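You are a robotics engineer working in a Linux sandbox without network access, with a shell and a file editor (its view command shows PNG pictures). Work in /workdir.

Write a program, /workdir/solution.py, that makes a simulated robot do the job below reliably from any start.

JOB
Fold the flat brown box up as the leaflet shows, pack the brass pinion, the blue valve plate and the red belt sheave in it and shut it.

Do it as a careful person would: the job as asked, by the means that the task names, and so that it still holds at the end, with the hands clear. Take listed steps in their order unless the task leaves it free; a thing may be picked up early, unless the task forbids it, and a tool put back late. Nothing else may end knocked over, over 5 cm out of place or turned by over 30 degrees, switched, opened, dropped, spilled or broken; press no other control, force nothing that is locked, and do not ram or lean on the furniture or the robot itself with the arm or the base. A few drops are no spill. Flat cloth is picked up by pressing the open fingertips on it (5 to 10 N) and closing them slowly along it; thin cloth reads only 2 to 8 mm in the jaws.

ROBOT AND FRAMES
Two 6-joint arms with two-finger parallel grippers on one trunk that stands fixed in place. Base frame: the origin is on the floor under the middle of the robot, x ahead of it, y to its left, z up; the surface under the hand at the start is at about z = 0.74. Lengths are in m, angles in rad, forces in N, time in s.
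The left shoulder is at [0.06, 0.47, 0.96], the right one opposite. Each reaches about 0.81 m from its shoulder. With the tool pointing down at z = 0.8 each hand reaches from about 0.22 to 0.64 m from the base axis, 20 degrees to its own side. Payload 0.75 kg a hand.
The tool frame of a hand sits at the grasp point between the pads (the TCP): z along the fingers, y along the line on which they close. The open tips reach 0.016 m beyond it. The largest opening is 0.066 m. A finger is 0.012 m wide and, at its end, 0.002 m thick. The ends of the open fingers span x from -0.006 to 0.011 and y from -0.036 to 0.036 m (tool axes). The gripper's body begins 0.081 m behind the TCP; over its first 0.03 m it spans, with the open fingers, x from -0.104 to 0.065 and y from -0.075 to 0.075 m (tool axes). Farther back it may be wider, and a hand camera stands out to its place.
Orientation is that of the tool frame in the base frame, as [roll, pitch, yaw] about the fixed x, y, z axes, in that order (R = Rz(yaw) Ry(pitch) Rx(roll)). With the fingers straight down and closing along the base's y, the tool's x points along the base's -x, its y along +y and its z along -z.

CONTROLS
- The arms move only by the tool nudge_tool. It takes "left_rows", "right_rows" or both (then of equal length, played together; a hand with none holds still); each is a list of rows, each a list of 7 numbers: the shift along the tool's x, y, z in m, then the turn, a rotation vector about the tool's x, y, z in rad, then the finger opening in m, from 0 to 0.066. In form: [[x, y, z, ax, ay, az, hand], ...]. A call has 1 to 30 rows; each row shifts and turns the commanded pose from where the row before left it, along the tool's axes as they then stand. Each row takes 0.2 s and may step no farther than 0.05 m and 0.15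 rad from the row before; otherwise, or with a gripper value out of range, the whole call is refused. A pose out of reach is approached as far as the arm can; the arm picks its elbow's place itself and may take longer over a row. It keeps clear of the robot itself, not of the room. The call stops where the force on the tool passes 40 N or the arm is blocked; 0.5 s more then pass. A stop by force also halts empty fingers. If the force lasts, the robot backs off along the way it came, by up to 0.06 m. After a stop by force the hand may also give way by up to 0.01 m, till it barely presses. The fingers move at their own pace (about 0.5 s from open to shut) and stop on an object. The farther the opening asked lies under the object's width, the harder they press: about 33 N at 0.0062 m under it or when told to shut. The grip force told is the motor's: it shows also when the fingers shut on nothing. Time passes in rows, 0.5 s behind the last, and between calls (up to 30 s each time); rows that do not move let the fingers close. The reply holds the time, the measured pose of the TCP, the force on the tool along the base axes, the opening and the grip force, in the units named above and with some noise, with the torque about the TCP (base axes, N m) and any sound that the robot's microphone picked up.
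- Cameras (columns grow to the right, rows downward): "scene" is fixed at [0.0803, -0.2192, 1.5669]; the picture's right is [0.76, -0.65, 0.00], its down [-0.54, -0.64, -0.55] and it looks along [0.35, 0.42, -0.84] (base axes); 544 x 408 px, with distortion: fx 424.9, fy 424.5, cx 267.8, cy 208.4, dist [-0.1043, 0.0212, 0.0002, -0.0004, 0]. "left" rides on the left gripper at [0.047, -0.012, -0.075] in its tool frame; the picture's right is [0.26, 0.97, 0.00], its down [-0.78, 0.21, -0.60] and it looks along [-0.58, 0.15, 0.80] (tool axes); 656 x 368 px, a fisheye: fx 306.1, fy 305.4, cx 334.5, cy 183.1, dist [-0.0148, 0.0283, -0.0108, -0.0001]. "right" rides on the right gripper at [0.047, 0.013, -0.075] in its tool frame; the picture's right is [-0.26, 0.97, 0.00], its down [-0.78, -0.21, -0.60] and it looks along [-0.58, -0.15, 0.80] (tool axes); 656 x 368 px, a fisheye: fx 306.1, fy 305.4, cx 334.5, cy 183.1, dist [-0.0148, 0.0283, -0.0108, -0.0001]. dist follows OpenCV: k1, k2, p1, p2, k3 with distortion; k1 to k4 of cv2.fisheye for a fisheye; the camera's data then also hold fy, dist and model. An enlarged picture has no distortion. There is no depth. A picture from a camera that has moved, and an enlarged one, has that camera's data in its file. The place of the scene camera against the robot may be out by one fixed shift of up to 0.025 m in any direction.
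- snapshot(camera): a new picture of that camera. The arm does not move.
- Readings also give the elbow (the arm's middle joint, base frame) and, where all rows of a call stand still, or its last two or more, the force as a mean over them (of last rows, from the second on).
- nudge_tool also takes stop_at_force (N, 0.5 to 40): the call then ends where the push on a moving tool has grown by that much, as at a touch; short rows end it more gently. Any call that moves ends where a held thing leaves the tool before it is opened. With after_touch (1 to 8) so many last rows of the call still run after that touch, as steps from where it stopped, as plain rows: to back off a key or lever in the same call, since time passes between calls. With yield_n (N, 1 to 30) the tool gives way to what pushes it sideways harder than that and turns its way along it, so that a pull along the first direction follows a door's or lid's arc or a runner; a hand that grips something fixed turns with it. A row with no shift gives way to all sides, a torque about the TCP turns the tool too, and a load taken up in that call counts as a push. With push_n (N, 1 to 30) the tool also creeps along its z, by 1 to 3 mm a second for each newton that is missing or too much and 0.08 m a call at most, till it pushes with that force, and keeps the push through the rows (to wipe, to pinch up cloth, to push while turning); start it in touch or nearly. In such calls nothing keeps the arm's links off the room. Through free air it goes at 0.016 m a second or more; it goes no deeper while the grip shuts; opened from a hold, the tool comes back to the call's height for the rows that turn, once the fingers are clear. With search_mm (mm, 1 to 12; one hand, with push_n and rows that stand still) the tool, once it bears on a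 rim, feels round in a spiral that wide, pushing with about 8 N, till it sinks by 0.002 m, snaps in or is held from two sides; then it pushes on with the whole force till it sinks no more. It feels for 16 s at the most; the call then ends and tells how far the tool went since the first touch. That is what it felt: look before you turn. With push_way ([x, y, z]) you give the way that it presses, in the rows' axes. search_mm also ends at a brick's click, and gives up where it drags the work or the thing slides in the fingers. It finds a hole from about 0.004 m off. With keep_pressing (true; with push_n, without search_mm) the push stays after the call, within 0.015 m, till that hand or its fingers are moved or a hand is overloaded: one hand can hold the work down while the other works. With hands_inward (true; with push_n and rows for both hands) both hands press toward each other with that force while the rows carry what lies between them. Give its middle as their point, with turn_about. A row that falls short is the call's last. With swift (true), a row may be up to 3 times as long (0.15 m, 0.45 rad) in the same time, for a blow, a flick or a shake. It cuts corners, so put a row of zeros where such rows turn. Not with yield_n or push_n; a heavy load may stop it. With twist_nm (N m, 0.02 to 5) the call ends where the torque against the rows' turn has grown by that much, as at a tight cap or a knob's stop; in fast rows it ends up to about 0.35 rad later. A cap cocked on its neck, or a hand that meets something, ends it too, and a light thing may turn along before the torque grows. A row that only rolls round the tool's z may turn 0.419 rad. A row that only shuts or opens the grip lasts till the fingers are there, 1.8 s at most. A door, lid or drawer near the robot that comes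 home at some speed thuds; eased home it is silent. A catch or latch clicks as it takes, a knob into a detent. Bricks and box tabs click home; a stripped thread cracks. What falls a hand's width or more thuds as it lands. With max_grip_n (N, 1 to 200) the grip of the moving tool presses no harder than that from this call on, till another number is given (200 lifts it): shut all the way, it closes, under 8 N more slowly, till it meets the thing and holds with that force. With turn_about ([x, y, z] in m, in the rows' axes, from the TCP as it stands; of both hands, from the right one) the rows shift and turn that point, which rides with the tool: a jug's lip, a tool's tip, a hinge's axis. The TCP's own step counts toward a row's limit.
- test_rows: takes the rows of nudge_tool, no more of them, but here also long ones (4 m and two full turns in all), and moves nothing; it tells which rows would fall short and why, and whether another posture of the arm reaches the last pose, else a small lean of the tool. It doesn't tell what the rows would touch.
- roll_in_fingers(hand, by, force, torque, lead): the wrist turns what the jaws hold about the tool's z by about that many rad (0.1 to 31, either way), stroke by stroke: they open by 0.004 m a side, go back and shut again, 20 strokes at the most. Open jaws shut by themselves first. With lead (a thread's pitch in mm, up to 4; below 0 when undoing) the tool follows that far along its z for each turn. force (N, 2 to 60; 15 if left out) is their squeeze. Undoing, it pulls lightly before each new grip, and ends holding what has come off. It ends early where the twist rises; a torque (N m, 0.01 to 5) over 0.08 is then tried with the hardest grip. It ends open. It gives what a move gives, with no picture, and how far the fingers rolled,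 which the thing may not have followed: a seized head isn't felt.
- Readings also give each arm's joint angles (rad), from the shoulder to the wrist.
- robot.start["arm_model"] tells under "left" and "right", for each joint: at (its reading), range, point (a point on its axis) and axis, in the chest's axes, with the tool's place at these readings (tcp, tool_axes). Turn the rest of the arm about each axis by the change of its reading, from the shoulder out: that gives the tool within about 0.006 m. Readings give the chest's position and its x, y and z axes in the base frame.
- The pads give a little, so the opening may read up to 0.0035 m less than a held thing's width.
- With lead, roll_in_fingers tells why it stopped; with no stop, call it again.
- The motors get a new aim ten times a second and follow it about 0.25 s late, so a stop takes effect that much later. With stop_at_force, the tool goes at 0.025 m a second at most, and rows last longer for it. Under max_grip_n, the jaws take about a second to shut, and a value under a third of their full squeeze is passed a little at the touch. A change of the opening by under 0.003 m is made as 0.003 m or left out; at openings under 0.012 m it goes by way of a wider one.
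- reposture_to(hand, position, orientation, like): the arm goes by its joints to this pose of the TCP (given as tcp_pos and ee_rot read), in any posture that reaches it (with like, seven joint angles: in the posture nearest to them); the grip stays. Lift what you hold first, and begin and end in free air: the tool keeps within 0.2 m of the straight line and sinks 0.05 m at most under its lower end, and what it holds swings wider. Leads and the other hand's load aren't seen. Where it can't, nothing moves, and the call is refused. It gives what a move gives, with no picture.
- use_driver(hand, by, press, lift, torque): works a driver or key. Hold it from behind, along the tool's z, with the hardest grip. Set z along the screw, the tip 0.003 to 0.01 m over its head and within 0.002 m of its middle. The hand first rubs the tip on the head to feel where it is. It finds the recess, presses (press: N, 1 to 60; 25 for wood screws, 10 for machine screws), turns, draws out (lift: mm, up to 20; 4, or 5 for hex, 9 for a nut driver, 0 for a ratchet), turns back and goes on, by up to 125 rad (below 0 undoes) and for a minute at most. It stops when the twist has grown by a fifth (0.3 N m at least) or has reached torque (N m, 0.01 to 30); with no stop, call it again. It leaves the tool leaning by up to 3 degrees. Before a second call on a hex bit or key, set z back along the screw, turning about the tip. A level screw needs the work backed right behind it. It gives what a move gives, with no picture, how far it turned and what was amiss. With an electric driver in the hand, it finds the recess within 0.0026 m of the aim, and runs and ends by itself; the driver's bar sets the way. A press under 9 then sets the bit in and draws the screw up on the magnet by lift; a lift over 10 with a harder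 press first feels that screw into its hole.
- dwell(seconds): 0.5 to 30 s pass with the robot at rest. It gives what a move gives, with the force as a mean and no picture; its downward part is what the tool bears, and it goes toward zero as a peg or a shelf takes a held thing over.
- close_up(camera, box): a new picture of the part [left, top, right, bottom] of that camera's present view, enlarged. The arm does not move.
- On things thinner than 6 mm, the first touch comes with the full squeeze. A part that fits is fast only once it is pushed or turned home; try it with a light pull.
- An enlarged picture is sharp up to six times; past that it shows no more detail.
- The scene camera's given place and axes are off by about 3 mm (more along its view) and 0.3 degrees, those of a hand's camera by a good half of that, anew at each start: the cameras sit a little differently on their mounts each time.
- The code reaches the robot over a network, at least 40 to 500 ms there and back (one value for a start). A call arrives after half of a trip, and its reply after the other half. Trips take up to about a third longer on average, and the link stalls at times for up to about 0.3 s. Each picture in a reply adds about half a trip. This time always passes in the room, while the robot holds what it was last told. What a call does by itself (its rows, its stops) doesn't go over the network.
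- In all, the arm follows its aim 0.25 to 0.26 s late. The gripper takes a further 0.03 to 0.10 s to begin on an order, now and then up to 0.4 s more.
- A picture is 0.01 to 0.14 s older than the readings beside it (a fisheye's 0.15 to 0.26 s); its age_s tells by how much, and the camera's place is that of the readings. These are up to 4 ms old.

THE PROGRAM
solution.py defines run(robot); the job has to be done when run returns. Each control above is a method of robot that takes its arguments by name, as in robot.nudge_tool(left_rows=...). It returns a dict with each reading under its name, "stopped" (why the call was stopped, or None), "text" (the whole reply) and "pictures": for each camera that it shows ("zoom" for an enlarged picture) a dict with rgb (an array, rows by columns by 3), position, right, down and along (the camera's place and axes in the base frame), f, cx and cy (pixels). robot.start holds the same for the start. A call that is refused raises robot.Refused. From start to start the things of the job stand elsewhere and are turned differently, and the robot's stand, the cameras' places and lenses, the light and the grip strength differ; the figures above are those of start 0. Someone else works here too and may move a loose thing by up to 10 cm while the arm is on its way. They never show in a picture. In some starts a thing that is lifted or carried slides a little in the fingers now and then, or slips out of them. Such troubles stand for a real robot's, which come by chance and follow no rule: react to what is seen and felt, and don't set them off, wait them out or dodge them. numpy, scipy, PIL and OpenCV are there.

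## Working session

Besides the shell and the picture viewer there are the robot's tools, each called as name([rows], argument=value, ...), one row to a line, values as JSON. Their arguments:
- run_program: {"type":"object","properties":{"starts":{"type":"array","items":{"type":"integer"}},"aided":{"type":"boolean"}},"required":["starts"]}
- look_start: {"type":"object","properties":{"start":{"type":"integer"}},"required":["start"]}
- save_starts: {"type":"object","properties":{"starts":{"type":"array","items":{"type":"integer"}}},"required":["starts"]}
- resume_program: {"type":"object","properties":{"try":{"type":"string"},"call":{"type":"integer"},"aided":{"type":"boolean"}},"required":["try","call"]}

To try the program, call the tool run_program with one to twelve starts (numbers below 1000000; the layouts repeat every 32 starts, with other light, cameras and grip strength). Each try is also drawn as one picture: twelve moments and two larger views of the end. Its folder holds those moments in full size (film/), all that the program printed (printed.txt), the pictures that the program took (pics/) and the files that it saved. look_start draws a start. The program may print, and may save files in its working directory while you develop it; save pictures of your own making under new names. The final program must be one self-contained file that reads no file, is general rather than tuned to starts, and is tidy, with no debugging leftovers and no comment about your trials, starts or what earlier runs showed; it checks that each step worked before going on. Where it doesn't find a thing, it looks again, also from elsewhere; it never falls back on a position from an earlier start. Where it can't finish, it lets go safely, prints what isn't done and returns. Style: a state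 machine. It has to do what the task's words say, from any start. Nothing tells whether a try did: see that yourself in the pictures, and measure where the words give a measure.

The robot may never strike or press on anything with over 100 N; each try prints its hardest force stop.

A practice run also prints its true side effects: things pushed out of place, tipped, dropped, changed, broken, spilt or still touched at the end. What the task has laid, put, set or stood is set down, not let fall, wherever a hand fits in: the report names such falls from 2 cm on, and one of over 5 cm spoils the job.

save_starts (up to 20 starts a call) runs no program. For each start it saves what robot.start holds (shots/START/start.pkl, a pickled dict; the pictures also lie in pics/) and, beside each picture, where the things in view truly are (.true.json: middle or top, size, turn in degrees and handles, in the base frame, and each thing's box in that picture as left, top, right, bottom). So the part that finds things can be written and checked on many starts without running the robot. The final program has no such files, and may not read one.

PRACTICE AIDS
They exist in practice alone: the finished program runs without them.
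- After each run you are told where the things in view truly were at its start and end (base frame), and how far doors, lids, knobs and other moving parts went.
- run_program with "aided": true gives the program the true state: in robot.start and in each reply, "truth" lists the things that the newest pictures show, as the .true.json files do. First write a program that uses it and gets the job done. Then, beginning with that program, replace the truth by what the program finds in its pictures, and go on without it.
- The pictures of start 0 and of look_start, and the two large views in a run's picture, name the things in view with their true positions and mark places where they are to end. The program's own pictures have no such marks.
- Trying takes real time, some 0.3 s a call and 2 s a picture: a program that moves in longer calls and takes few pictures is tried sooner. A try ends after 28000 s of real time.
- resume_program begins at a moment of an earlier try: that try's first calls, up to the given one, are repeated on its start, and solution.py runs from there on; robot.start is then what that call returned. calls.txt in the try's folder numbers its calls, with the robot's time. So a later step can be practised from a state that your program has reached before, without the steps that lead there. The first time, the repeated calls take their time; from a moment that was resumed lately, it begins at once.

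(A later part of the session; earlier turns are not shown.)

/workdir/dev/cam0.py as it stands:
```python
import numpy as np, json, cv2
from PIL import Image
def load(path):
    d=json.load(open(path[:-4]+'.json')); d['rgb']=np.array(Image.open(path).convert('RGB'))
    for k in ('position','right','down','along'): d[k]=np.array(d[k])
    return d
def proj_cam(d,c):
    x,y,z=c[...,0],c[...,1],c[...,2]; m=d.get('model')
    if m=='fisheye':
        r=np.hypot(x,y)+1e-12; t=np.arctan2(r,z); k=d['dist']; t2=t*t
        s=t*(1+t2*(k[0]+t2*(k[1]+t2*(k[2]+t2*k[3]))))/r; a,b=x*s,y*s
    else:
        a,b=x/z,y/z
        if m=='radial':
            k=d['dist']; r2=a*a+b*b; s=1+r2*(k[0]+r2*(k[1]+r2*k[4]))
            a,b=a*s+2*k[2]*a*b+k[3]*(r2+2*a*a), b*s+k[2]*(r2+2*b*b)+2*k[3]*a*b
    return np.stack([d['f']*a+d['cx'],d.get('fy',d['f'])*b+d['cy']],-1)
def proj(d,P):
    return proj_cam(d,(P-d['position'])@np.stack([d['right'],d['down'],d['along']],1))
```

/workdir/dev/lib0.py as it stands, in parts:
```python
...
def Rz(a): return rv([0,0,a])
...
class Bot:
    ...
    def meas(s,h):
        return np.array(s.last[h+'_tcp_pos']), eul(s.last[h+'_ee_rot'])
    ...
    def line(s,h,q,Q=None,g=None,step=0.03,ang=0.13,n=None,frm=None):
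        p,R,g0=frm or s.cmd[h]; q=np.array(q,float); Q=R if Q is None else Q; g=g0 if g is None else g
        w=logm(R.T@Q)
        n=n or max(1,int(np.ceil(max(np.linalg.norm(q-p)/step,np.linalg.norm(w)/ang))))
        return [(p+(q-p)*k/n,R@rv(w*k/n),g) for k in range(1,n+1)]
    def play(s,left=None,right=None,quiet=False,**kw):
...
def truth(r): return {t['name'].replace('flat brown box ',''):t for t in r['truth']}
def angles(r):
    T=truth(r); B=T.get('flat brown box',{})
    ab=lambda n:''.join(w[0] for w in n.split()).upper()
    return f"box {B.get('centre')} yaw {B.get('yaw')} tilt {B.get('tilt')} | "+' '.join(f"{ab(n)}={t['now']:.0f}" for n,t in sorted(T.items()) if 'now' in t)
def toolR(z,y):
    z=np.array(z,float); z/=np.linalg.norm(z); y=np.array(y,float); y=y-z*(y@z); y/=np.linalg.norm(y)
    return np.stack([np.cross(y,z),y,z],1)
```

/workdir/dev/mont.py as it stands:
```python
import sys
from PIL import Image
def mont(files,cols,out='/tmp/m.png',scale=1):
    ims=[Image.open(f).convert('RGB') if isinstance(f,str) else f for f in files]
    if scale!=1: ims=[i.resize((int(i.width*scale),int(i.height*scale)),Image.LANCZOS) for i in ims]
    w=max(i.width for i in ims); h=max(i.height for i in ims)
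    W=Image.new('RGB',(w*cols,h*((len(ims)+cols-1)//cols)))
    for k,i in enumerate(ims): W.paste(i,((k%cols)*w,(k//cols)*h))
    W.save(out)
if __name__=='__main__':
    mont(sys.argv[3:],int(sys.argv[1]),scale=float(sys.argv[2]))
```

run_program(starts=[7], aided=true)

```text
start 7: the program ran to its end; ended at 27 s after 23 calls; force stops 0; side effects: sb box is still touched; picture: runs/008_start7/film.png
truly, at the start (base frame, m): flat brown box middle [0.348, 0.102, 0.741], turned 3.0 degrees; brass pinion middle [0.541, -0.043, 0.749], turned 1.0 degrees; flat brown box inside top [0.348, 0.104, 0.743], turned 3.0 degrees; blue valve plate middle [0.525, -0.208, 0.749], turned -43.0 degrees; red belt sheave middle [0.427, -0.156, 0.749], turned -140.0 degrees; flat brown box back wall middle [0.342, 0.201, 0.741], turned to -0.0 degrees (shut 90.0, open 0.0); flat brown box left side middle [0.234, 0.096, 0.741], turned to 0.0 degrees (shut 90.0, open 0.0); flat brown box front wall middle [0.354, 0.003, 0.741], turned to -0.0 degrees (shut 90.0, open 0.0); flat brown box inner wall middle [0.357, -0.048, 0.741], turned to 0.0 degrees (shut 90.0, open 0.0); flat brown box right side middle [0.462, 0.109, 0.741], turned to 0.0 degrees (shut 90.0, open 0.0); flat brown box left back ear middle [0.229, 0.194, 0.741], turned to 0.0 degrees (shut 90.0, open 0.0); flat brown box wall top middle [0.355, -0.023, 0.741], turned to -0.0 degrees (shut 90.0, open 0.0); flat brown box right back ear middle [0.456, 0.207, 0.741], turned to 0.0 degrees (shut 90.0, open 0.0); flat brown box left front ear middle [0.24, -0.006, 0.741], turned to -0.0 degrees (shut 90.0, open 0.0); flat brown box right front ear middle [0.468, 0.007, 0.741], turned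 to -0.0 degrees (shut 90.0, open 0.0); flat brown box lid middle [0.337, 0.295, 0.741], turned to 0.0 degrees (shut 90.0, open 0.0)
truly, at the end (base frame, m): flat brown box middle [0.344, 0.115, 0.741], turned 7.0 degrees; brass pinion middle [0.541, -0.043, 0.749], turned 1.0 degrees; flat brown box inside top [0.344, 0.117, 0.743], turned 7.0 degrees; blue valve plate middle [0.525, -0.208, 0.749], turned -43.0 degrees; red belt sheave middle [0.427, -0.156, 0.749], turned -140.0 degrees; flat brown box right side middle [0.458, 0.128, 0.741], turned to -0.0 degrees (shut 90.0, open 0.0); flat brown box front wall middle [0.355, 0.017, 0.742], turned to 0.0 degrees (shut 90.0, open 0.0); flat brown box right front ear middle [0.469, 0.027, 0.742], turned to 0.0 degrees (shut 90.0, open 0.0); flat brown box wall top middle [0.358, -0.009, 0.742], turned to -0.0 degrees (shut 90.0, open 0.0); flat brown box left side middle [0.231, 0.102, 0.742], turned to 0.0 degrees (shut 90.0, open 0.0); flat brown box left front ear middle [0.242, 0.001, 0.742], turned to 0.0 degrees (shut 90.0, open 0.0); flat brown box inner wall middle [0.361, -0.034, 0.742], turned to -0.0 degrees (shut 90.0, open 0.0); flat brown box back wall middle [0.333, 0.214, 0.741], turned to 0.0 degrees (shut 90.0, open 0.0); flat brown box right back ear middle [0.446, 0.226, 0.742], turned to 0.0 degrees (shut 90.0, open 0.0); flat brown box left back ear middle [0.22, 0.2, 0.742], turned to 0.0 degrees (shut 90.0, open 0.0); flat brown box lid middle [0.322, 0.307, 0.741], turned to -0.0 degrees (shut 90.0, open 0.0)
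truly, parts that move: flat brown box back wall turns from 90 (shut) to 0 (open) degrees: -0 at the start, -0 to -0 on the way, 0 at the end; flat brown box left side turns from 90 (shut) to 0 (open) degrees: 0 at the start, 0 to 0 on the way, 0 at the end; flat brown box front wall turns from 90 (shut) to 0 (open) degrees: -0 at the start, -0 to -0 on the way, 0 at the end; flat brown box inner wall turns from 90 (shut) to 0 (open) degrees: 0 at the start, 0 to 0 on the way, -0 at the end; flat brown box right side turns from 90 (shut) to 0 (open) degrees: 0 at the start, 0 to 0.6 on the way, -0 at the end; flat brown box left back ear turns from 90 (shut) to 0 (open) degrees: 0 at the start, 0 to 0 on the way, 0 at the end; flat brown box wall top turns from 90 (shut) to 0 (open) degrees: -0 at the start, -0 to -0 on the way, -0 at the end; flat brown box right back ear turns from 90 (shut) to 0 (open) degrees: 0 at the start, 0 to 0 on the way, 0 at the end
t=3.0 right p=[0.3285 0.0695 0.7945] err_mm=[ 2.4 -5.9 -0.3] rot_deg=[-0.7 -0.1 -0.2] F=[-4.9, -8.1, 2.3] w=0.06 q=[1.117, 0.778, 0.0, 1.37, -0.056, 0.478, 0.075]
t=5.8 right p=[0.3333 0.0801 0.7587] err_mm=[ 7.2  4.7 17.9] rot_deg=[ 1.3 -1.2  0.3] F=[-4.4, -9.8, 13.6] w=0.06 q=[1.117, 0.873, 0.0, 1.339, -0.061, 0.375, 0.073]
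(155, 100) [152.1 -14.9 100.6] [-11.8, 7.9, -0.6] [-4.2, -9.7, 14.6] box [0.353, 0.112, 0.741] yaw 4.0 tilt 0  0.0
(155, 20) [156.6 -18.3  27. ] [1.6, -1.0, 3.0] [-4.3, -10.4, 14.1] box [0.353, 0.112, 0.741] yaw 4.0 tilt 0  0.0
(155, -10) [156.1 -17.7   4.6] [-11.2, 8.1, 13.7] [-4.4, -9.5, 13.9] box [0.353, 0.112, 0.741] yaw 4.0 tilt 0  0.0
(155, 6) [155.6 -17.5   4.9] [0.2, -0.5, 2.5] [-4.0, -10.2, 13.3] box [0.353, 0.112, 0.741] yaw 4.0 tilt 0  0.0
(140, 6) [148.6 -12.8   5.3] [12.2, -7.7, -0.3] [-4.0, -9.4, 14.7] box [0.353, 0.112, 0.741] yaw 4.0 tilt 0  0.0
(130, 6) [143.5  -8.8   5.2] [15.6, -6.0, -1.5] [-4.3, -9.9, 13.8] box [0.353, 0.112, 0.741] yaw 4.0 tilt 0  0.0
(125, 6) [141.6  -6.2   5. ] [15.6, -6.3, -1.7] [-5.4, -8.3, 13.4] box [0.35, 0.113, 0.741] yaw 5.0 tilt 0  0.0
(120, 6) [139.6  -4.2   5. ] [16.1, -4.8, -1.6] [-5.0, -8.6, 14.0] box [0.348, 0.114, 0.741] yaw 5.0 tilt 0  0.0
(117, 8) [136.6  -2.4   6.3] [14.6, -4.4, -1.8] [-4.2, -7.7, 13.1] box [0.345, 0.115, 0.741] yaw 6.0 tilt 0  -0.0
(116, 10) [135.9  -2.4   7.2] [16.1, -5.5, -3.0] [-5.4, -8.2, 14.2] box [0.345, 0.115, 0.741] yaw 6.0 tilt 0  0.0
(116, 12) [135.3  -1.7   7.7] [15.9, -5.5, -4.1] [-4.0, -7.4, 13.9] box [0.344, 0.115, 0.741] yaw 7.0 tilt 0  0.6
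(115, 14) [121.5 -10.5   7.9] [10.1, -5.9, -1.8] [-4.4, -7.1, 12.9] box [0.344, 0.115, 0.741] yaw 7.0 tilt 0  -0.0
(114, 17) [115.8 -12.1   7.9] [9.5, -7.0, -4.8] [-4.3, -7.2, 12.6] box [0.344, 0.115, 0.741] yaw 7.0 tilt 0  -0.0
(114, 20) [114.3 -12.5  10.7] [9.7, -5.9, -3.9] [-4.2, -8.0, 13.2] box [0.344, 0.115, 0.741] yaw 7.0 tilt 0  -0.0
(112, 25) [113.  -13.1  15.8] [10.2, -8.0, -3.1] [-3.5, -7.1, 13.3] box [0.344, 0.115, 0.741] yaw 7.0 tilt 0  -0.0
(110, 30) [112.3 -13.   21. ] [10.5, -6.7, -4.9] [-4.5, -7.3, 13.1] box [0.344, 0.115, 0.741] yaw 7.0 tilt 0  -0.0
(109, 35) [110.1 -13.2  25.5] [10.0, -7.5, -3.6] [-3.2, -7.3, 12.6] box [0.344, 0.115, 0.741] yaw 7.0 tilt 0  -0.0
```

```bash
cd /workdir; cat dev/lib0.py dev/cam0.py - > solution.py <<'E'
def run(robot):
    b=Bot(robot); T=truth(robot.start); B=T['flat brown box']; c=np.array(B['centre']); c[2]=0.74; a=np.radians(B['yaw']); A=Rz(a)
    W=lambda u,v,w: c+A@np.array([u,v,w])/1000
    def tcp(tip,R,g,side=0): return tip-R@np.array([0.002,side*(g/2+0.001),0.016])
    def tip(h,g,side):
        p,R=b.meas(h); return np.round(A.T@(p+R@np.array([0.002,side*(g/2+0.001),0.016])-c)*1000,1)
    R=toolR(A@[0.3,0.5,-1],A@[-0.86,0.51,0])
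    b.play(right=b.line('right',tcp(W(-40,-20,40),R,0),R,0.06))
    r=b.play(right=b.line('right',tcp(W(-40,-20,-14),R,0),step=0.005))
    R=toolR(A@[-0.2,0,-1],A@[1,0,0]); g=0.066
    def go(u,w,v=5,**k):
        r=b.play(left=b.line('left',tcp(W(u,v,w),R,g,1),R,g,**k),quiet=True); print((round(u),round(w)),tip('left',g,1),r['left_contact_force'],angles(r).split('|')[0],truth(r).get('right side',{}).get('now')); return r
    def zoom(): robot.close_up(camera='left',box=[350,80,500,200])
    go(155,100); go(155,20); go(155,-10,step=0.005)
    w0=tip('left',g,1)[2]
    go(155,w0+1)
    for u in (140,130,125): go(u,w0+1,n=3)
    zoom()
    for w in (4,7,10,13,16,20,25,30,35,40): 
        r=go(123-w*0.4,w0+w,n=2)
        if w in (7,10,16): zoom()
    robot.snapshot(camera='left'); robot.snapshot(camera='scene')
    if truth(r)['right side']['now']<5: return
    go(150,w0+45,n=6)
    go(150,w0+12)
    for u in (120,105,95,85):
        go(u,w0+12 if u>100 else w0+25,n=5); go(150,w0+12,n=5)
    for u in (70,60,45):
        go(110,w0+25); go(u,w0+25,n=8); robot.snapshot(camera='left'); go(140,w0+25,n=8)
    for k in range(2):
        r=robot.dwell(seconds=10); print(angles(r))
    robot.snapshot(camera='left'); robot.snapshot(camera='scene')
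E
```

```text
(no output)
```

run_program(starts=[7], aided=true)

```text
start 7: the program ran to its end; ended at 27 s after 25 calls; force stops 0; side effects: sb box is still touched; picture: runs/009_start7/film.png
truly, at the start (base frame, m): flat brown box middle [0.348, 0.102, 0.741], turned 3.0 degrees; brass pinion middle [0.541, -0.043, 0.749], turned 1.0 degrees; flat brown box inside top [0.348, 0.104, 0.743], turned 3.0 degrees; blue valve plate middle [0.525, -0.208, 0.749], turned -43.0 degrees; red belt sheave middle [0.427, -0.156, 0.749], turned -140.0 degrees; flat brown box back wall middle [0.342, 0.201, 0.741], turned to -0.0 degrees (shut 90.0, open 0.0); flat brown box left side middle [0.234, 0.096, 0.741], turned to 0.0 degrees (shut 90.0, open 0.0); flat brown box front wall middle [0.354, 0.003, 0.741], turned to -0.0 degrees (shut 90.0, open 0.0); flat brown box inner wall middle [0.357, -0.048, 0.741], turned to 0.0 degrees (shut 90.0, open 0.0); flat brown box right side middle [0.462, 0.109, 0.741], turned to 0.0 degrees (shut 90.0, open 0.0); flat brown box left back ear middle [0.229, 0.194, 0.741], turned to 0.0 degrees (shut 90.0, open 0.0); flat brown box wall top middle [0.355, -0.023, 0.741], turned to -0.0 degrees (shut 90.0, open 0.0); flat brown box right back ear middle [0.456, 0.207, 0.741], turned to 0.0 degrees (shut 90.0, open 0.0); flat brown box left front ear middle [0.24, -0.006, 0.741], turned to -0.0 degrees (shut 90.0, open 0.0); flat brown box right front ear middle [0.468, 0.007, 0.741], turned to -0.0 degrees (shut 90.0, open 0.0); flat brown box lid middle [0.337, 0.295, 0.741], turned to 0.0 degrees (shut 90.0, open 0.0)
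truly, at the end (base frame, m): flat brown box middle [0.343, 0.117, 0.741], turned 7.0 degrees; brass pinion middle [0.541, -0.043, 0.749], turned 1.0 degrees; flat brown box inside top [0.343, 0.118, 0.743], turned 7.0 degrees; blue valve plate middle [0.525, -0.208, 0.749], turned -43.0 degrees; red belt sheave middle [0.427, -0.156, 0.749], turned -140.0 degrees; flat brown box right side middle [0.456, 0.131, 0.742], turned to 0.0 degrees (shut 90.0, open 0.0); flat brown box left side middle [0.23, 0.102, 0.742], turned to 0.0 degrees (shut 90.0, open 0.0); flat brown box front wall middle [0.355, 0.018, 0.742], turned to 0.0 degrees (shut 90.0, open 0.0); flat brown box wall top middle [0.359, -0.008, 0.742], turned to -0.0 degrees (shut 90.0, open 0.0); flat brown box right front ear middle [0.469, 0.03, 0.742], turned to 0.0 degrees (shut 90.0, open 0.0); flat brown box left front ear middle [0.242, 0.001, 0.742], turned to 0.0 degrees (shut 90.0, open 0.0); flat brown box right back ear middle [0.443, 0.229, 0.742], turned to 0.0 degrees (shut 90.0, open 0.0); flat brown box inner wall middle [0.362, -0.033, 0.742], turned to -0.0 degrees (shut 90.0, open 0.0); flat brown box back wall middle [0.33, 0.215, 0.742], turned to 0.0 degrees (shut 90.0, open 0.0); flat brown box left back ear middle [0.217, 0.2, 0.742], turned to 0.0 degrees (shut 90.0, open 0.0); flat brown box right lid wing middle [0.421, 0.324, 0.742], turned to 0.0 degrees (shut 90.0, open 0.0)
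truly, parts that move: flat brown box back wall turns from 90 (shut) to 0 (open) degrees: -0 at the start, -0 to -0 on the way, 0 at the end; flat brown box left side turns from 90 (shut) to 0 (open) degrees: 0 at the start, 0 to 0 on the way, 0 at the end; flat brown box front wall turns from 90 (shut) to 0 (open) degrees: -0 at the start, -0 to -0 on the way, 0 at the end; flat brown box inner wall turns from 90 (shut) to 0 (open) degrees: 0 at the start, 0 to 0 on the way, -0 at the end; flat brown box right side turns from 90 (shut) to 0 (open) degrees: 0 at the start, 0 to 11.1 on the way, 0 at the end; flat brown box left back ear turns from 90 (shut) to 0 (open) degrees: 0 at the start, 0 to 0 on the way, 0 at the end; flat brown box wall top turns from 90 (shut) to 0 (open) degrees: -0 at the start, -0 to -0 on the way, -0 at the end; flat brown box right back ear turns from 90 (shut) to 0 (open) degrees: 0 at the start, 0 to 0 on the way, 0 at the end
t=3.0 right p=[0.309  0.0685 0.7948] err_mm=[ 2.9 -5.8 -0. ] rot_deg=[-0.8 -0.1 -0.5] F=[-4.4, -7.9, 2.3] w=0.06 q=[1.154, 0.75, 0.0, 1.424, -0.106, 0.456, 0.155]
t=5.8 right p=[0.3138 0.079  0.7587] err_mm=[ 7.7  4.7 17.9] rot_deg=[ 1.1 -1.4  0.2] F=[-4.0, -9.7, 13.8] w=0.06 q=[1.154, 0.846, 0.0, 1.393, -0.133, 0.353, 0.169]
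(155, 100) [153.    3.4 101. ] [-9.0, 7.1, -0.4] box [0.352, 0.112, 0.741] yaw 4.0 tilt 0  0.0
(155, 20) [156.2   0.   26.7] [1.5, -1.5, 2.3] box [0.352, 0.112, 0.741] yaw 4.0 tilt 0  0.0
(155, -10) [156.1   0.3   1.1] [-2.2, 0.8, 7.9] box [0.352, 0.112, 0.741] yaw 4.0 tilt 0  0.0
(155, 2) [155.8   0.4   1.2] [6.5, -5.2, 1.9] box [0.352, 0.112, 0.741] yaw 4.0 tilt 0  0.0
(140, 2) [147.9   6.    1.6] [14.5, -8.5, 0.3] box [0.352, 0.112, 0.741] yaw 4.0 tilt 0  0.0
(130, 2) [141.2   8.9   1.5] [15.4, -9.0, -0.4] box [0.352, 0.112, 0.741] yaw 4.0 tilt 0  0.0
(125, 2) [139.5  11.5   1.3] [16.6, -8.0, -1.3] box [0.351, 0.113, 0.741] yaw 4.0 tilt 0  0.0
(121, 5) [136.7  14.9   1.4] [15.5, -7.4, -1.5] box [0.348, 0.114, 0.741] yaw 5.0 tilt 0  0.0
(120, 8) [135.8  16.1   1.7] [16.2, -6.8, -4.0] box [0.347, 0.115, 0.741] yaw 6.0 tilt 0  0.1
(119, 11) [134.5  17.9   3.7] [15.3, -6.1, -5.8] box [0.345, 0.115, 0.741] yaw 6.0 tilt 0  2.8
(118, 14) [133.7  18.7   5.9] [16.7, -6.6, -6.0] box [0.345, 0.115, 0.741] yaw 6.0 tilt 0  5.7
(117, 17) [132.7  19.6   7.9] [15.6, -6.1, -5.5] box [0.344, 0.116, 0.741] yaw 7.0 tilt 0  8.0
(115, 21) [131.5  20.8  10.2] [16.8, -5.6, -6.8] box [0.343, 0.116, 0.741] yaw 7.0 tilt 0  11.1
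(113, 26) [111.1   4.1  16.6] [10.2, -9.4, -3.8] box [0.343, 0.117, 0.741] yaw 7.0 tilt 0  0.0
(111, 31) [109.7   5.2  21.8] [10.0, -9.0, -3.4] box [0.343, 0.117, 0.741] yaw 7.0 tilt 0  0.0
(109, 36) [109.    5.6  27.1] [10.8, -8.3, -3.7] box [0.343, 0.117, 0.741] yaw 7.0 tilt 0  0.0
(107, 41) [107.4   6.6  32.4] [10.0, -8.6, -4.6] box [0.343, 0.117, 0.741] yaw 7.0 tilt 0  0.0
```

```bash
cd /workdir; cat runs/009*/printed.txt | cut -c1-125 | head -20; python3 dev/mont.py 4 0.6 $(ls runs/009*/pics/*.png | tail -n +4 )
```

```text
t=3.0 right p=[0.309  0.0685 0.7948] err_mm=[ 2.9 -5.8 -0. ] rot_deg=[-0.8 -0.1 -0.5] F=[-4.4, -7.9, 2.3] w=0.06 q=[1.154, 0.
t=5.8 right p=[0.3138 0.079  0.7587] err_mm=[ 7.7  4.7 17.9] rot_deg=[ 1.1 -1.4  0.2] F=[-4.0, -9.7, 13.8] w=0.06 q=[1.154, 0
(155, 100) [153.    3.4 101. ] [-9.0, 7.1, -0.4] box [0.352, 0.112, 0.741] yaw 4.0 tilt 0  0.0
(155, 20) [156.2   0.   26.7] [1.5, -1.5, 2.3] box [0.352, 0.112, 0.741] yaw 4.0 tilt 0  0.0
(155, -10) [156.1   0.3   1.1] [-2.2, 0.8, 7.9] box [0.352, 0.112, 0.741] yaw 4.0 tilt 0  0.0
(155, 2) [155.8   0.4   1.2] [6.5, -5.2, 1.9] box [0.352, 0.112, 0.741] yaw 4.0 tilt 0  0.0
(140, 2) [147.9   6.    1.6] [14.5, -8.5, 0.3] box [0.352, 0.112, 0.741] yaw 4.0 tilt 0  0.0
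(130, 2) [141.2   8.9   1.5] [15.4, -9.0, -0.4] box [0.352, 0.112, 0.741] yaw 4.0 tilt 0  0.0
(125, 2) [139.5  11.5   1.3] [16.6, -8.0, -1.3] box [0.351, 0.113, 0.741] yaw 4.0 tilt 0  0.0
(121, 5) [136.7  14.9   1.4] [15.5, -7.4, -1.5] box [0.348, 0.114, 0.741] yaw 5.0 tilt 0  0.0
(120, 8) [135.8  16.1   1.7] [16.2, -6.8, -4.0] box [0.347, 0.115, 0.741] yaw 6.0 tilt 0  0.1
(119, 11) [134.5  17.9   3.7] [15.3, -6.1, -5.8] box [0.345, 0.115, 0.741] yaw 6.0 tilt 0  2.8
(118, 14) [133.7  18.7   5.9] [16.7, -6.6, -6.0] box [0.345, 0.115, 0.741] yaw 6.0 tilt 0  5.7
(117, 17) [132.7  19.6   7.9] [15.6, -6.1, -5.5] box [0.344, 0.116, 0.741] yaw 7.0 tilt 0  8.0
(115, 21) [131.5  20.8  10.2] [16.8, -5.6, -6.8] box [0.343, 0.116, 0.741] yaw 7.0 tilt 0  11.1
(113, 26) [111.1   4.1  16.6] [10.2, -9.4, -3.8] box [0.343, 0.117, 0.741] yaw 7.0 tilt 0  0.0
(111, 31) [109.7   5.2  21.8] [10.0, -9.0, -3.4] box [0.343, 0.117, 0.741] yaw 7.0 tilt 0  0.0
(109, 36) [109.    5.6  27.1] [10.8, -8.3, -3.7] box [0.343, 0.117, 0.741] yaw 7.0 tilt 0  0.0
(107, 41) [107.4   6.6  32.4] [10.0, -8.6, -4.6] box [0.343, 0.117, 0.741] yaw 7.0 tilt 0  0.0
```

View /tmp/m.png

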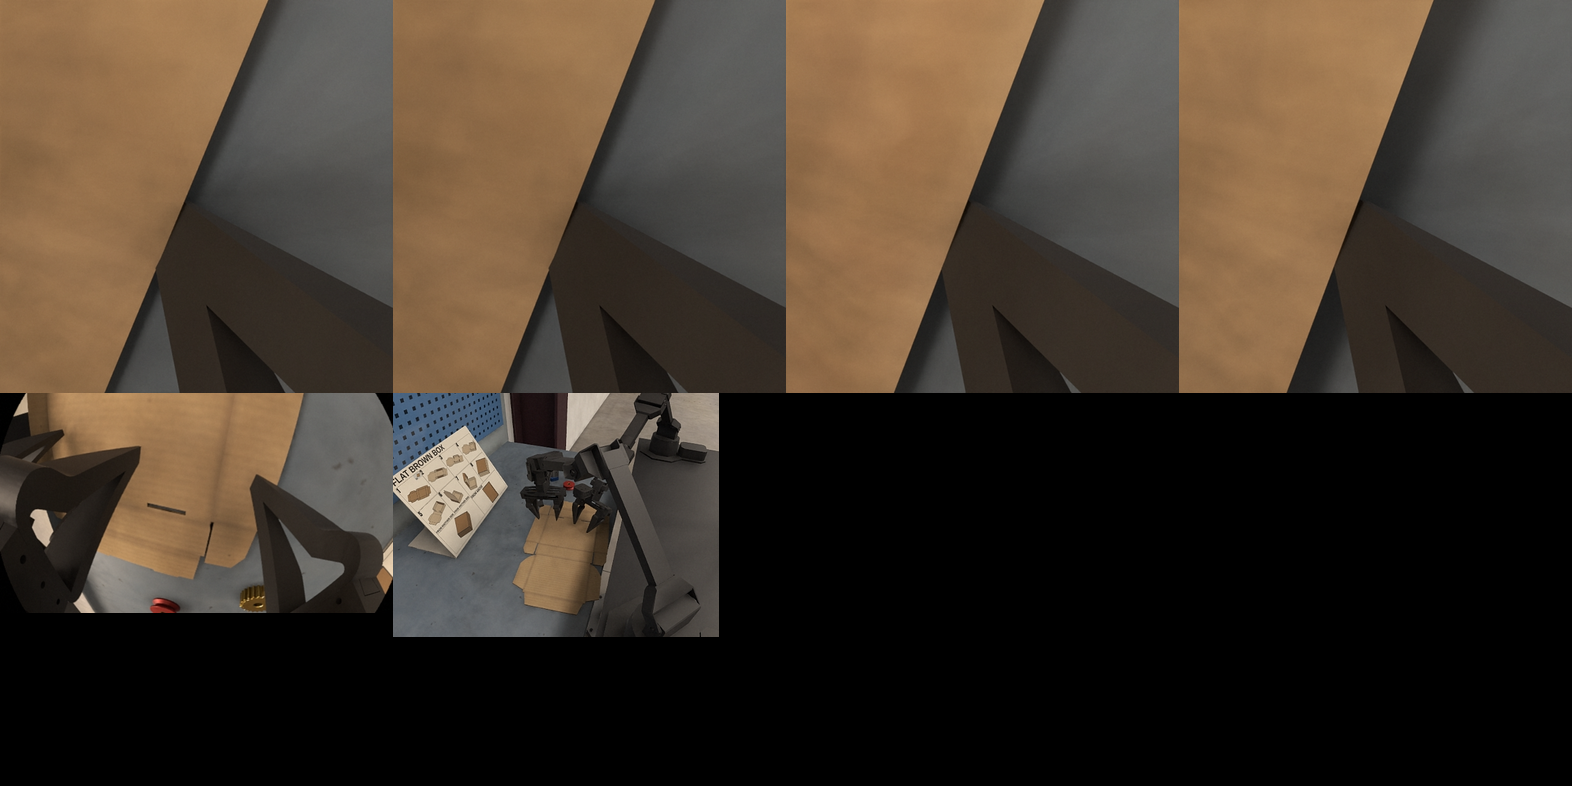

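```bash
cd /workdir; cat dev/lib0.py dev/cam0.py - > solution.py <<'E'
def run(robot):
    b=Bot(robot); T=truth(robot.start); B=T['flat brown box']; c=np.array(B['centre']); c[2]=0.74; a=np.radians(B['yaw']); A=Rz(a)
    W=lambda u,v,w: c+A@np.array([u,v,w])/1000
    def tcp(tip,R,g,side=0): return tip-R@np.array([0.002,side*(g/2+0.001),0.016])
    def tip(h,g,side):
        p,R=b.meas(h); return np.round(A.T@(p+R@np.array([0.002,side*(g/2+0.001),0.016])-c)*1000,1)
    R=toolR(A@[0.3,0.5,-1],A@[-0.86,0.51,0])
    b.play(right=b.line('right',tcp(W(-40,-20,40),R,0),R,0.06))
    b.play(right=b.line('right',tcp(W(-40,-20,0),R,0),step=0.01))
    r=b.play(right=b.line('right',tcp(W(-46,-32,-28),R,0),step=0.005))
    R=toolR(A@[-0.2,0,-1],A@[1,0,0]); g=0.066
    def go(u,w,v=-15,**k):
        r=b.play(left=b.line('left',tcp(W(u,v,w),R,g,1),R,g,**k),quiet=True); print((round(u),round(w)),tip('left',g,1),r['left_contact_force'],angles(r).split('|')[0][4:-14],truth(r).get('right side',{}).get('now')); return r
    go(150,100); go(150,20); go(150,-10,step=0.005)
    w0=tip('left',g,1)[2]
    go(150,w0+1)
    for u in (135,125,115): go(u,w0+1,-15-(140-u)*0.8,n=3)
    for th in (8,14,20,26,32,40,50,60): 
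        t=np.radians(th); r=go(91.5+21*np.cos(t)-th*0.1,w0+5+45*np.sin(t),-36+th*0.25,n=2)
    if truth(r)['right side']['now']<5: return
    go(150,w0+45,n=6)
    go(150,w0+12)
    for u in (120,105,95,85):
        go(u,w0+12 if u>100 else w0+25,n=5); go(150,w0+12,n=5)
    for u in (70,60,45):
        go(110,w0+25); go(u,w0+25,n=8); robot.snapshot(camera='left'); go(140,w0+25,n=8)
    for k in range(2):
        r=robot.dwell(seconds=10); print(angles(r))
    robot.snapshot(camera='left'); robot.snapshot(camera='scene')
E
```

```text
(no output)
```

run_program(starts=[7], aided=true)

```text
start 7: the program ran to its end; ended at 25 s after 18 calls; force stops 0; side effects: sb box is still touched; picture: runs/010_start7/film.png
truly, at the start (base frame, m): flat brown box middle [0.348, 0.102, 0.741], turned 3.0 degrees; brass pinion middle [0.541, -0.043, 0.749], turned 1.0 degrees; flat brown box inside top [0.348, 0.104, 0.743], turned 3.0 degrees; blue valve plate middle [0.525, -0.208, 0.749], turned -43.0 degrees; red belt sheave middle [0.427, -0.156, 0.749], turned -140.0 degrees; flat brown box back wall middle [0.342, 0.201, 0.741], turned to -0.0 degrees (shut 90.0, open 0.0); flat brown box left side middle [0.234, 0.096, 0.741], turned to 0.0 degrees (shut 90.0, open 0.0); flat brown box front wall middle [0.354, 0.003, 0.741], turned to -0.0 degrees (shut 90.0, open 0.0); flat brown box inner wall middle [0.357, -0.048, 0.741], turned to 0.0 degrees (shut 90.0, open 0.0); flat brown box right side middle [0.462, 0.109, 0.741], turned to 0.0 degrees (shut 90.0, open 0.0); flat brown box left back ear middle [0.229, 0.194, 0.741], turned to 0.0 degrees (shut 90.0, open 0.0); flat brown box wall top middle [0.355, -0.023, 0.741], turned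 to -0.0 degrees (shut 90.0, open 0.0); flat brown box right back ear middle [0.456, 0.207, 0.741], turned to 0.0 degrees (shut 90.0, open 0.0); flat brown box left front ear middle [0.24, -0.006, 0.741], turned to -0.0 degrees (shut 90.0, open 0.0); flat brown box right front ear middle [0.468, 0.007, 0.741], turned to -0.0 degrees (shut 90.0, open 0.0); flat brown box lid middle [0.337, 0.295, 0.741], turned to 0.0 degrees (shut 90.0, open 0.0)
truly, at the end (base frame, m): flat brown box middle [0.345, 0.113, 0.741], turned 5.0 degrees; brass pinion middle [0.541, -0.043, 0.749], turned 1.0 degrees; flat brown box inside top [0.345, 0.115, 0.743], turned 5.0 degrees; blue valve plate middle [0.525, -0.208, 0.749], turned -43.0 degrees; red belt sheave middle [0.427, -0.156, 0.749], turned -140.0 degrees; flat brown box right side middle [0.459, 0.123, 0.742], turned to 0.1 degrees (shut 90.0, open 0.0); flat brown box left side middle [0.232, 0.103, 0.742], turned to 0.0 degrees (shut 90.0, open 0.0); flat brown box front wall middle [0.354, 0.014, 0.742], turned to 0.1 degrees (shut 90.0, open 0.0); flat brown box right front ear middle [0.468, 0.022, 0.742], turned to 0.0 degrees (shut 90.0, open 0.0); flat brown box left front ear middle [0.241, 0.002, 0.742], turned to 0.0 degrees (shut 90.0, open 0.0); flat brown box wall top middle [0.356, -0.011, 0.742], turned to -0.0 degrees (shut 90.0, open 0.0); flat brown box inner wall middle [0.359, -0.037, 0.742], turned to -0.0 degrees (shut 90.0, open 0.0); flat brown box back wall middle [0.336, 0.212, 0.741], turned to 0.0 degrees (shut 90.0, open 0.0); flat brown box left back ear middle [0.223, 0.201, 0.742], turned to 0.0 degrees (shut 90.0, open 0.0); flat brown box right back ear middle [0.45, 0.222, 0.742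], turned to 0.0 degrees (shut 90.0, open 0.0); flat brown box lid middle [0.328, 0.306, 0.742], turned to -0.0 degrees (shut 90.0, open 0.0)
truly, parts that move: flat brown box back wall turns from 90 (shut) to 0 (open) degrees: -0 at the start, -0 to -0 on the way, 0 at the end; flat brown box left side turns from 90 (shut) to 0 (open) degrees: 0 at the start, 0 to 0 on the way, 0 at the end; flat brown box front wall turns from 90 (shut) to 0 (open) degrees: -0 at the start, -0 to 0.1 on the way, 0.1 at the end; flat brown box inner wall turns from 90 (shut) to 0 (open) degrees: 0 at the start, 0 to 0 on the way, -0 at the end; flat brown box right side turns from 90 (shut) to 0 (open) degrees: 0 at the start, 0 to 8.9 on the way, 0.1 at the end; flat brown box left back ear turns from 90 (shut) to 0 (open) degrees: 0 at the start, 0 to 0 on the way, 0 at the end; flat brown box wall top turns from 90 (shut) to 0 (open) degrees: -0 at the start, -0 to -0 on the way, -0 at the end; flat brown box right back ear turns from 90 (shut) to 0 (open) degrees: 0 at the start, 0 to 0 on the way, 0 at the end
t=3.0 right p=[0.309  0.0685 0.7948] err_mm=[ 2.9 -5.8 -0. ] rot_deg=[-0.8 -0.1 -0.5] F=[-4.4, -7.9, 2.3] w=0.06 q=[1.154, 0.75, 0.0, 1.424, -0.106, 0.456, 0.155]
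t=4.6 right p=[0.3107 0.0721 0.7591] err_mm=[ 4.6 -2.2  4.3] rot_deg=[-0.3 -0.5  0. ] F=[-3.2, -8.6, 5.5] w=0.06 q=[1.154, 0.833, 0.0, 1.408, -0.124, 0.379, 0.164]
t=6.7 right p=[0.3129 0.0772 0.7587] err_mm=[12.1 15.2 31.9] rot_deg=[ 3.  -2.4  0.3] F=[-1.0, -1.8, 21.0] w=0.06 q=[1.154, 0.834, 0.0, 1.438, -0.164, 0.283, 0.199]
(150, 100) [147.2 -16.5  99.9] [-13.7, 11.1, -0.9] [0.352, 0.11, 0.741] y 0.0
(150, 20) [150.4 -19.8  26. ] [1.8, -2.8, 2.4] [0.352, 0.11, 0.741] y 0.0
(150, -10) [150.5 -19.9   1.3] [-1.0, 0.7, 8.2] [0.352, 0.11, 0.741] y 0.0
(150, 2) [150.1 -19.6   1.5] [4.7, -4.1, 1.1] [0.352, 0.11, 0.741] y 0.0
(135, 2) [144.4 -15.6   1.4] [13.4, -10.2, 0.6] [0.352, 0.11, 0.741] y 0.0
(125, 2) [141.2 -15.8   1.3] [11.2, -4.0, 0.7] [0.352, 0.11, 0.741] y 0.0
(115, 2) [140.4 -15.9   1.6] [17.5, -6.6, 0.3] [0.352, 0.11, 0.741] y -0.0
(111, 13) [137.8 -13.3   5.1] [21.0, -8.8, -4.9] [0.349, 0.112, 0.741] y 4.2
(110, 17) [135.3 -11.3   8.8] [19.6, -8.5, -5.3] [0.347, 0.113, 0.741] y 8.9
(109, 22) [128.2 -13.   12.8] [13.0, -8.4, -3.6] [0.345, 0.113, 0.741] y 0.1
(108, 26) [103.8 -30.7  15.1] [12.3, -11.3, -2.7] [0.345, 0.113, 0.741] y 0.1
(106, 30) [102.7 -29.3  19.5] [10.7, -11.8, -4.2] [0.345, 0.113, 0.741] y 0.1
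(104, 35) [100.5 -26.9  25. ] [10.6, -11.6, -3.2] [0.345, 0.113, 0.741] y 0.1
(100, 41) [ 98.  -24.2  30.6] [11.4, -10.8, -2.7] [0.345, 0.113, 0.741] y 0.1
(96, 45) [ 95.1 -20.8  35.6] [10.1, -10.2, -4.3] [0.345, 0.113, 0.741] y 0.1
```

```bash
cd /workdir; cat dev/lib0.py dev/cam0.py - > solution.py <<'E'
def run(robot):
    b=Bot(robot); T=truth(robot.start); B=T['flat brown box']; c=np.array(B['centre']); c[2]=0.74; a=np.radians(B['yaw']); A=Rz(a)
    W=lambda u,v,w: c+A@np.array([u,v,w])/1000
    def tcp(tip,R,g,side=0): return tip-R@np.array([0.002,side*(g/2+0.001),0.016])
    def tip(h,g,side):
        p,R=b.meas(h); return np.round(A.T@(p+R@np.array([0.002,side*(g/2+0.001),0.016])-c)*1000,1)
    R=toolR(A@[0.0,-0.5,-1],A@[1,0,0])
    b.play(left=b.line('left',tcp(W(55,45,40),R,0),R,0.06))
    b.play(left=b.line('left',tcp(W(55,45,0),R,0),step=0.01))
    r=b.play(left=b.line('left',tcp(W(55,50,-16),R,0),step=0.005))
    R=toolR(A@[0,0.3,-1],A@[0,1,0]); g=0.066
    def go(v,w,u=108,**k):
        r=b.play(right=b.line('right',tcp(W(u,v,w),R,g,-1),R,g,**k),quiet=True); T=truth(r); print((round(v),round(w)),tip('right',g,-1),r['right_contact_force'],angles(r).split('|')[0][4:-7],T.get('right side',{}).get('now'),T.get('right front ear',{}).get('now')); return r
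    go(-150,100); go(-150,20); go(-150,-10,step=0.005)
    w0=tip('right',g,-1)[2]
    go(-150,w0+1)
    for v in (-135,-125,-118): go(v,w0+1,n=3)
    for th in (8,16,24,32,40,50,60): 
        t=np.radians(th); r=go(-73-45*np.cos(t),w0+5+58*np.sin(t),n=2)
    robot.snapshot(camera='right')
    go(-150,w0+55,n=6)
    r=go(-150,w0+12)
    if truth(r)['right front ear']['now']<5: return
    for v in (-100,-85,-73):
        go(v,w0+12 if v<-90 else w0+25,n=5); go(-140,w0+12,n=5)
    for v in (-60,-45,-30):
        go(-100,w0+28); go(v,w0+28,n=8); robot.snapshot(camera='right'); go(-110,w0+28,n=8)
    for k in range(2):
        r=robot.dwell(seconds=10); print(angles(r))
    robot.snapshot(camera='left'); robot.snapshot(camera='scene')
E
```

```text
(no output)
```

run_program(starts=[7], aided=true)

```text
start 7: the program ran to its end; ended at 72 s after 42 calls; force stops 0; side effects: sb box is still touched; picture: runs/011_start7/film.png
truly, at the start (base frame, m): flat brown box middle [0.348, 0.102, 0.741], turned 3.0 degrees; brass pinion middle [0.541, -0.043, 0.749], turned 1.0 degrees; flat brown box inside top [0.348, 0.104, 0.743], turned 3.0 degrees; blue valve plate middle [0.525, -0.208, 0.749], turned -43.0 degrees; red belt sheave middle [0.427, -0.156, 0.749], turned -140.0 degrees; flat brown box back wall middle [0.342, 0.201, 0.741], turned to -0.0 degrees (shut 90.0, open 0.0); flat brown box left side middle [0.234, 0.096, 0.741], turned to 0.0 degrees (shut 90.0, open 0.0); flat brown box front wall middle [0.354, 0.003, 0.741], turned to -0.0 degrees (shut 90.0, open 0.0); flat brown box inner wall middle [0.357, -0.048, 0.741], turned to 0.0 degrees (shut 90.0, open 0.0); flat brown box right side middle [0.462, 0.109,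 0.741], turned to 0.0 degrees (shut 90.0, open 0.0); flat brown box left back ear middle [0.229, 0.194, 0.741], turned to 0.0 degrees (shut 90.0, open 0.0); flat brown box wall top middle [0.355, -0.023, 0.741], turned to -0.0 degrees (shut 90.0, open 0.0); flat brown box right back ear middle [0.456, 0.207, 0.741], turned to 0.0 degrees (shut 90.0, open 0.0); flat brown box left front ear middle [0.24, -0.006, 0.741], turned to -0.0 degrees (shut 90.0, open 0.0); flat brown box right front ear middle [0.468, 0.007, 0.741], turned to -0.0 degrees (shut 90.0, open 0.0); flat brown box lid middle [0.337, 0.295, 0.741], turned to 0.0 degrees (shut 90.0, open 0.0)
truly, at the end (base frame, m): flat brown box middle [0.36, 0.097, 0.741], turned 6.0 degrees; brass pinion middle [0.541, -0.043, 0.749], turned 1.0 degrees; flat brown box inside top [0.36, 0.099, 0.743], turned 6.0 degrees; blue valve plate middle [0.525, -0.208, 0.749], turned -43.0 degrees; red belt sheave middle [0.427, -0.156, 0.749], turned -140.0 degrees; flat brown box right front ear middle [0.484, 0.01, 0.752], turned to 22.1 degrees (shut 90.0, open 0.0); flat brown box back wall middle [0.35, 0.196, 0.742], turned to 0.0 degrees (shut 90.0, open 0.0); flat brown box right side middle [0.474, 0.109, 0.741], turned to 0.0 degrees (shut 90.0, open 0.0); flat brown box inner wall middle [0.377, -0.053, 0.742], turned to 0.1 degrees (shut 90.0, open 0.0); flat brown box right back ear middle [0.463, 0.207, 0.742], turned to 0.1 degrees (shut 90.0, open 0.0); flat brown box wall top middle [0.374, -0.027, 0.742], turned to 0.0 degrees (shut 90.0, open 0.0); flat brown box front wall middle [0.371, -0.002, 0.741], turned to -0.0 degrees (shut 90.0, open 0.0); flat brown box lid middle [0.339, 0.289, 0.742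], turned to -0.0 degrees (shut 90.0, open 0.0); flat brown box right lid wing middle [0.443, 0.303, 0.742], turned to -0.0 degrees (shut 90.0, open 0.0); flat brown box left side middle [0.247, 0.085, 0.742], turned to 0.0 degrees (shut 90.0, open 0.0); flat brown box left back ear middle [0.236, 0.183, 0.742], turned to 0.0 degrees (shut 90.0, open 0.0)
truly, parts that move: flat brown box back wall turns from 90 (shut) to 0 (open) degrees: -0 at the start, -0 to 0.1 on the way, 0 at the end; flat brown box left side turns from 90 (shut) to 0 (open) degrees: 0 at the start, 0 to 0 on the way, 0 at the end; flat brown box front wall turns from 90 (shut) to 0 (open) degrees: -0 at the start, -0 to 0.1 on the way, -0 at the end; flat brown box inner wall turns from 90 (shut) to 0 (open) degrees: 0 at the start, 0 to 0.1 on the way, 0.1 at the end; flat brown box right side turns from 90 (shut) to 0 (open) degrees: 0 at the start, 0 to 0.9 on the way, 0 at the end; flat brown box left back ear turns from 90 (shut) to 0 (open) degrees: 0 at the start, 0 to 0 on the way, 0 at the end; flat brown box wall top turns from 90 (shut) to 0 (open) degrees: -0 at the start, -0.1 to -0 on the way, 0 at the end; flat brown box right back ear turns from 90 (shut) to 0 (open) degrees: 0 at the start, 0 to 0.1 on the way, 0.1 at the end
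117.3 -135.9   -1.4] [-15.0, -21.7, 6.2] [0.355, 0.098, 0.741] yaw 5.0  0.0 0.0
(-118, 12) [ 117.5 -136.     0.9] [-8.4, -15.4, -0.2] [0.355, 0.098, 0.741] yaw 5.0  0.0 2.4
(-116, 19) [ 117.8 -135.4    7.8] [-8.3, -13.9, -1.0] [0.356, 0.098, 0.741] yaw 5.0  0.0 8.8
(-114, 27) [ 118.2 -134.1   13.3] [-4.6, -11.1, -1.1] [0.356, 0.098, 0.741] yaw 5.0  0.0 14.7
(-111, 34) [ 118.9 -127.7   27.7] [-9.8, -15.8, 3.1] [0.356, 0.098, 0.741] yaw 5.0  -0.0 30.0
(-107, 41) [ 118.7 -117.    42. ] [-10.5, -15.0, 3.3] [0.356, 0.098, 0.741] yaw 5.0  0.0 47.4
(-102, 48) [ 108.4 -103.7   47.5] [-7.4, -8.6, 1.4] [0.356, 0.098, 0.741] yaw 5.0  0.9 21.3
(-96, 54) [ 108.3 -103.6   47.5] [-7.7, -8.5, 1.0] [0.356, 0.098, 0.741] yaw 5.0  0.9 21.3
(-150, 54) [ 103.3 -157.2   34.8] [12.4, 12.1, -2.8] [0.356, 0.098, 0.741] yaw 5.0  0.9 21.3
(-150, 10) [ 107.4 -153.6   10.3] [1.4, 2.4, 2.7] [0.356, 0.098, 0.741] yaw 5.0  0.9 21.3
(-100, 10) [ 116.6 -121.1    3.5] [-14.2, -20.1, 4.2] [0.359, 0.098, 0.741] yaw 6.0  -0.0 25.1
(-140, 10) [ 102.7 -138.     1.5] [11.4, 13.4, -0.9] [0.359, 0.098, 0.741] yaw 6.0  0.3 22.3
(-85, 24) [ 110.9 -108.7   14.2] [-11.2, -14.1, 2.9] [0.359, 0.098, 0.741] yaw 6.0  0.0 43.5
(-140, 10) [  98.6 -145.     1.5] [7.7, 12.7, 0.2] [0.359, 0.098, 0.741] yaw 6.0  0.0 22.3
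(-73, 24) [ 109.5 -107.    12.3] [-12.0, -13.2, 2.3] [0.36, 0.098, 0.741] yaw 6.0  0.0 43.9
(-140, 10) [  97.3 -152.1    1.4] [8.2, 12.5, 1.0] [0.36, 0.097, 0.741] yaw 6.0  0.0 22.1
(-100, 26) [ 104.4 -131.2   16.1] [-11.5, -11.9, 1.9] [0.36, 0.097, 0.741] yaw 6.0  0.0 22.1
(-60, 26) [ 106.3 -102.1   14.9] [-8.1, -10.8, 1.9] [0.36, 0.097, 0.741] yaw 6.0  0.0 22.1
(-110, 26) [  99.4 -148.8    3.5] [11.9, 11.7, -4.1] [0.36, 0.097, 0.741] yaw 6.0  0.0 22.1
(-100, 26) [ 105.1 -143.1   14.2] [-9.5, -10.3, 3.6] [0.36, 0.097, 0.741] yaw 6.0  0.0 22.1
(-45, 26) [ 105.4 -100.    15.5] [-10.9, -12.3, 2.8] [0.36, 0.097, 0.741] yaw 6.0  0.0 22.1
(-110, 26) [  98.6 -161.8    2.9] [10.4, 12.0, -3.9] [0.36, 0.097, 0.741] yaw 6.0  0.0 22.1
(-100, 26) [ 103.5 -156.3   13.2] [-8.7, -9.0, 1.4] [0.36, 0.097, 0.741] yaw 6.0  0.0 22.1
(-30, 26) [104.6 -98.6  15.2] [-10.5, -13.1, 2.6] [0.36, 0.097, 0.741] yaw 6.0  0.0 22.1
(-110, 26) [  97.8 -175.     3.7] [10.9, 10.5, -3.7] [0.36, 0.097, 0.741] yaw 6.0  0.0 22.1
box [0.36, 0.097, 0.741] yaw 6.0 tilt 0 | BW=0 FW=-0 IW=0 LBE=0 LS=0 L=-0 RBE=0 RFE=22 RLW=-0 RS=0 WT=0
box [0.36, 0.097, 0.741] yaw 6.0 tilt 0 | BW=0 FW=-0 IW=0 LBE=0 LS=0 L=-0 RBE=0 RFE=22 RLW=-0 RS=0 WT=0
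```

```bash
cd /workdir; cat runs/011*/printed.txt | cut -c1-125 | head -20; python3 dev/mont.py 3 0.6 $(ls runs/011*/pics/*.png | tail -n +4 )
```

```text
t=3.2 left p=[0.3998 0.152  0.8   ] err_mm=[-0.5 -3.2  4.8] rot_deg=[-0.3 -0.2 -0.2] F=[-1.7, 1.3, 2.3] w=0.06 q=[0.599, 0.50
t=4.8 left p=[0.3998 0.1508 0.7646] err_mm=[-0.5 -4.4  9.4] rot_deg=[-0.9 -0.  -0.2] F=[-4.3, 3.7, 11.2] w=0.0603 q=[0.595, 0
t=6.1 left p=[0.4032 0.1489 0.7644] err_mm=[  3.2 -11.3  25.2] rot_deg=[-2.5 -0.5 -0. ] F=[-9.5, 10.0, 32.7] w=0.0611 q=[0.58
(-150, 100) [ 104.9 -149.2   99.2] [-10.3, -9.4, 0.2] [0.352, 0.099, 0.741] yaw 3.0  0.0 0.0
(-150, 20) [ 108.  -145.7   25.8] [1.3, 1.9, 2.2] [0.352, 0.098, 0.741] yaw 3.0  0.0 0.0
(-150, -10) [ 106.7 -146.7   -1.5] [-4.5, -3.3, 9.3] [0.352, 0.098, 0.741] yaw 3.0  0.0 0.0
(-150, 0) [ 106.6 -146.8   -1.6] [-0.6, 0.8, 3.4] [0.352, 0.098, 0.741] yaw 3.0  0.0 0.0
(-135, 0) [ 110.1 -138.8   -0.6] [-12.4, -12.7, 2.2] [0.352, 0.098, 0.741] yaw 3.0  0.0 -0.0
(-125, 0) [ 113.4 -137.5   -1.4] [-17.0, -20.1, 5.3] [0.353, 0.098, 0.741] yaw 4.0  0.0 0.1
(-118, 0) [ 117.3 -135.9   -1.4] [-15.0, -21.7, 6.2] [0.355, 0.098, 0.741] yaw 5.0  0.0 0.0
(-118, 12) [ 117.5 -136.     0.9] [-8.4, -15.4, -0.2] [0.355, 0.098, 0.741] yaw 5.0  0.0 2.4
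(-116, 19) [ 117.8 -135.4    7.8] [-8.3, -13.9, -1.0] [0.356, 0.098, 0.741] yaw 5.0  0.0 8.8
(-114, 27) [ 118.2 -134.1   13.3] [-4.6, -11.1, -1.1] [0.356, 0.098, 0.741] yaw 5.0  0.0 14.7
(-111, 34) [ 118.9 -127.7   27.7] [-9.8, -15.8, 3.1] [0.356, 0.098, 0.741] yaw 5.0  -0.0 30.0
(-107, 41) [ 118.7 -117.    42. ] [-10.5, -15.0, 3.3] [0.356, 0.098, 0.741] yaw 5.0  0.0 47.4
(-102, 48) [ 108.4 -103.7   47.5] [-7.4, -8.6, 1.4] [0.356, 0.098, 0.741] yaw 5.0  0.9 21.3
(-96, 54) [ 108.3 -103.6   47.5] [-7.7, -8.5, 1.0] [0.356, 0.098, 0.741] yaw 5.0  0.9 21.3
(-150, 54) [ 103.3 -157.2   34.8] [12.4, 12.1, -2.8] [0.356, 0.098, 0.741] yaw 5.0  0.9 21.3
(-150, 10) [ 107.4 -153.6   10.3] [1.4, 2.4, 2.7] [0.356, 0.098, 0.741] yaw 5.0  0.9 21.3
(-100, 10) [ 116.6 -121.1    3.5] [-14.2, -20.1, 4.2] [0.359, 0.098, 0.741] yaw 6.0  -0.0 25.1
```

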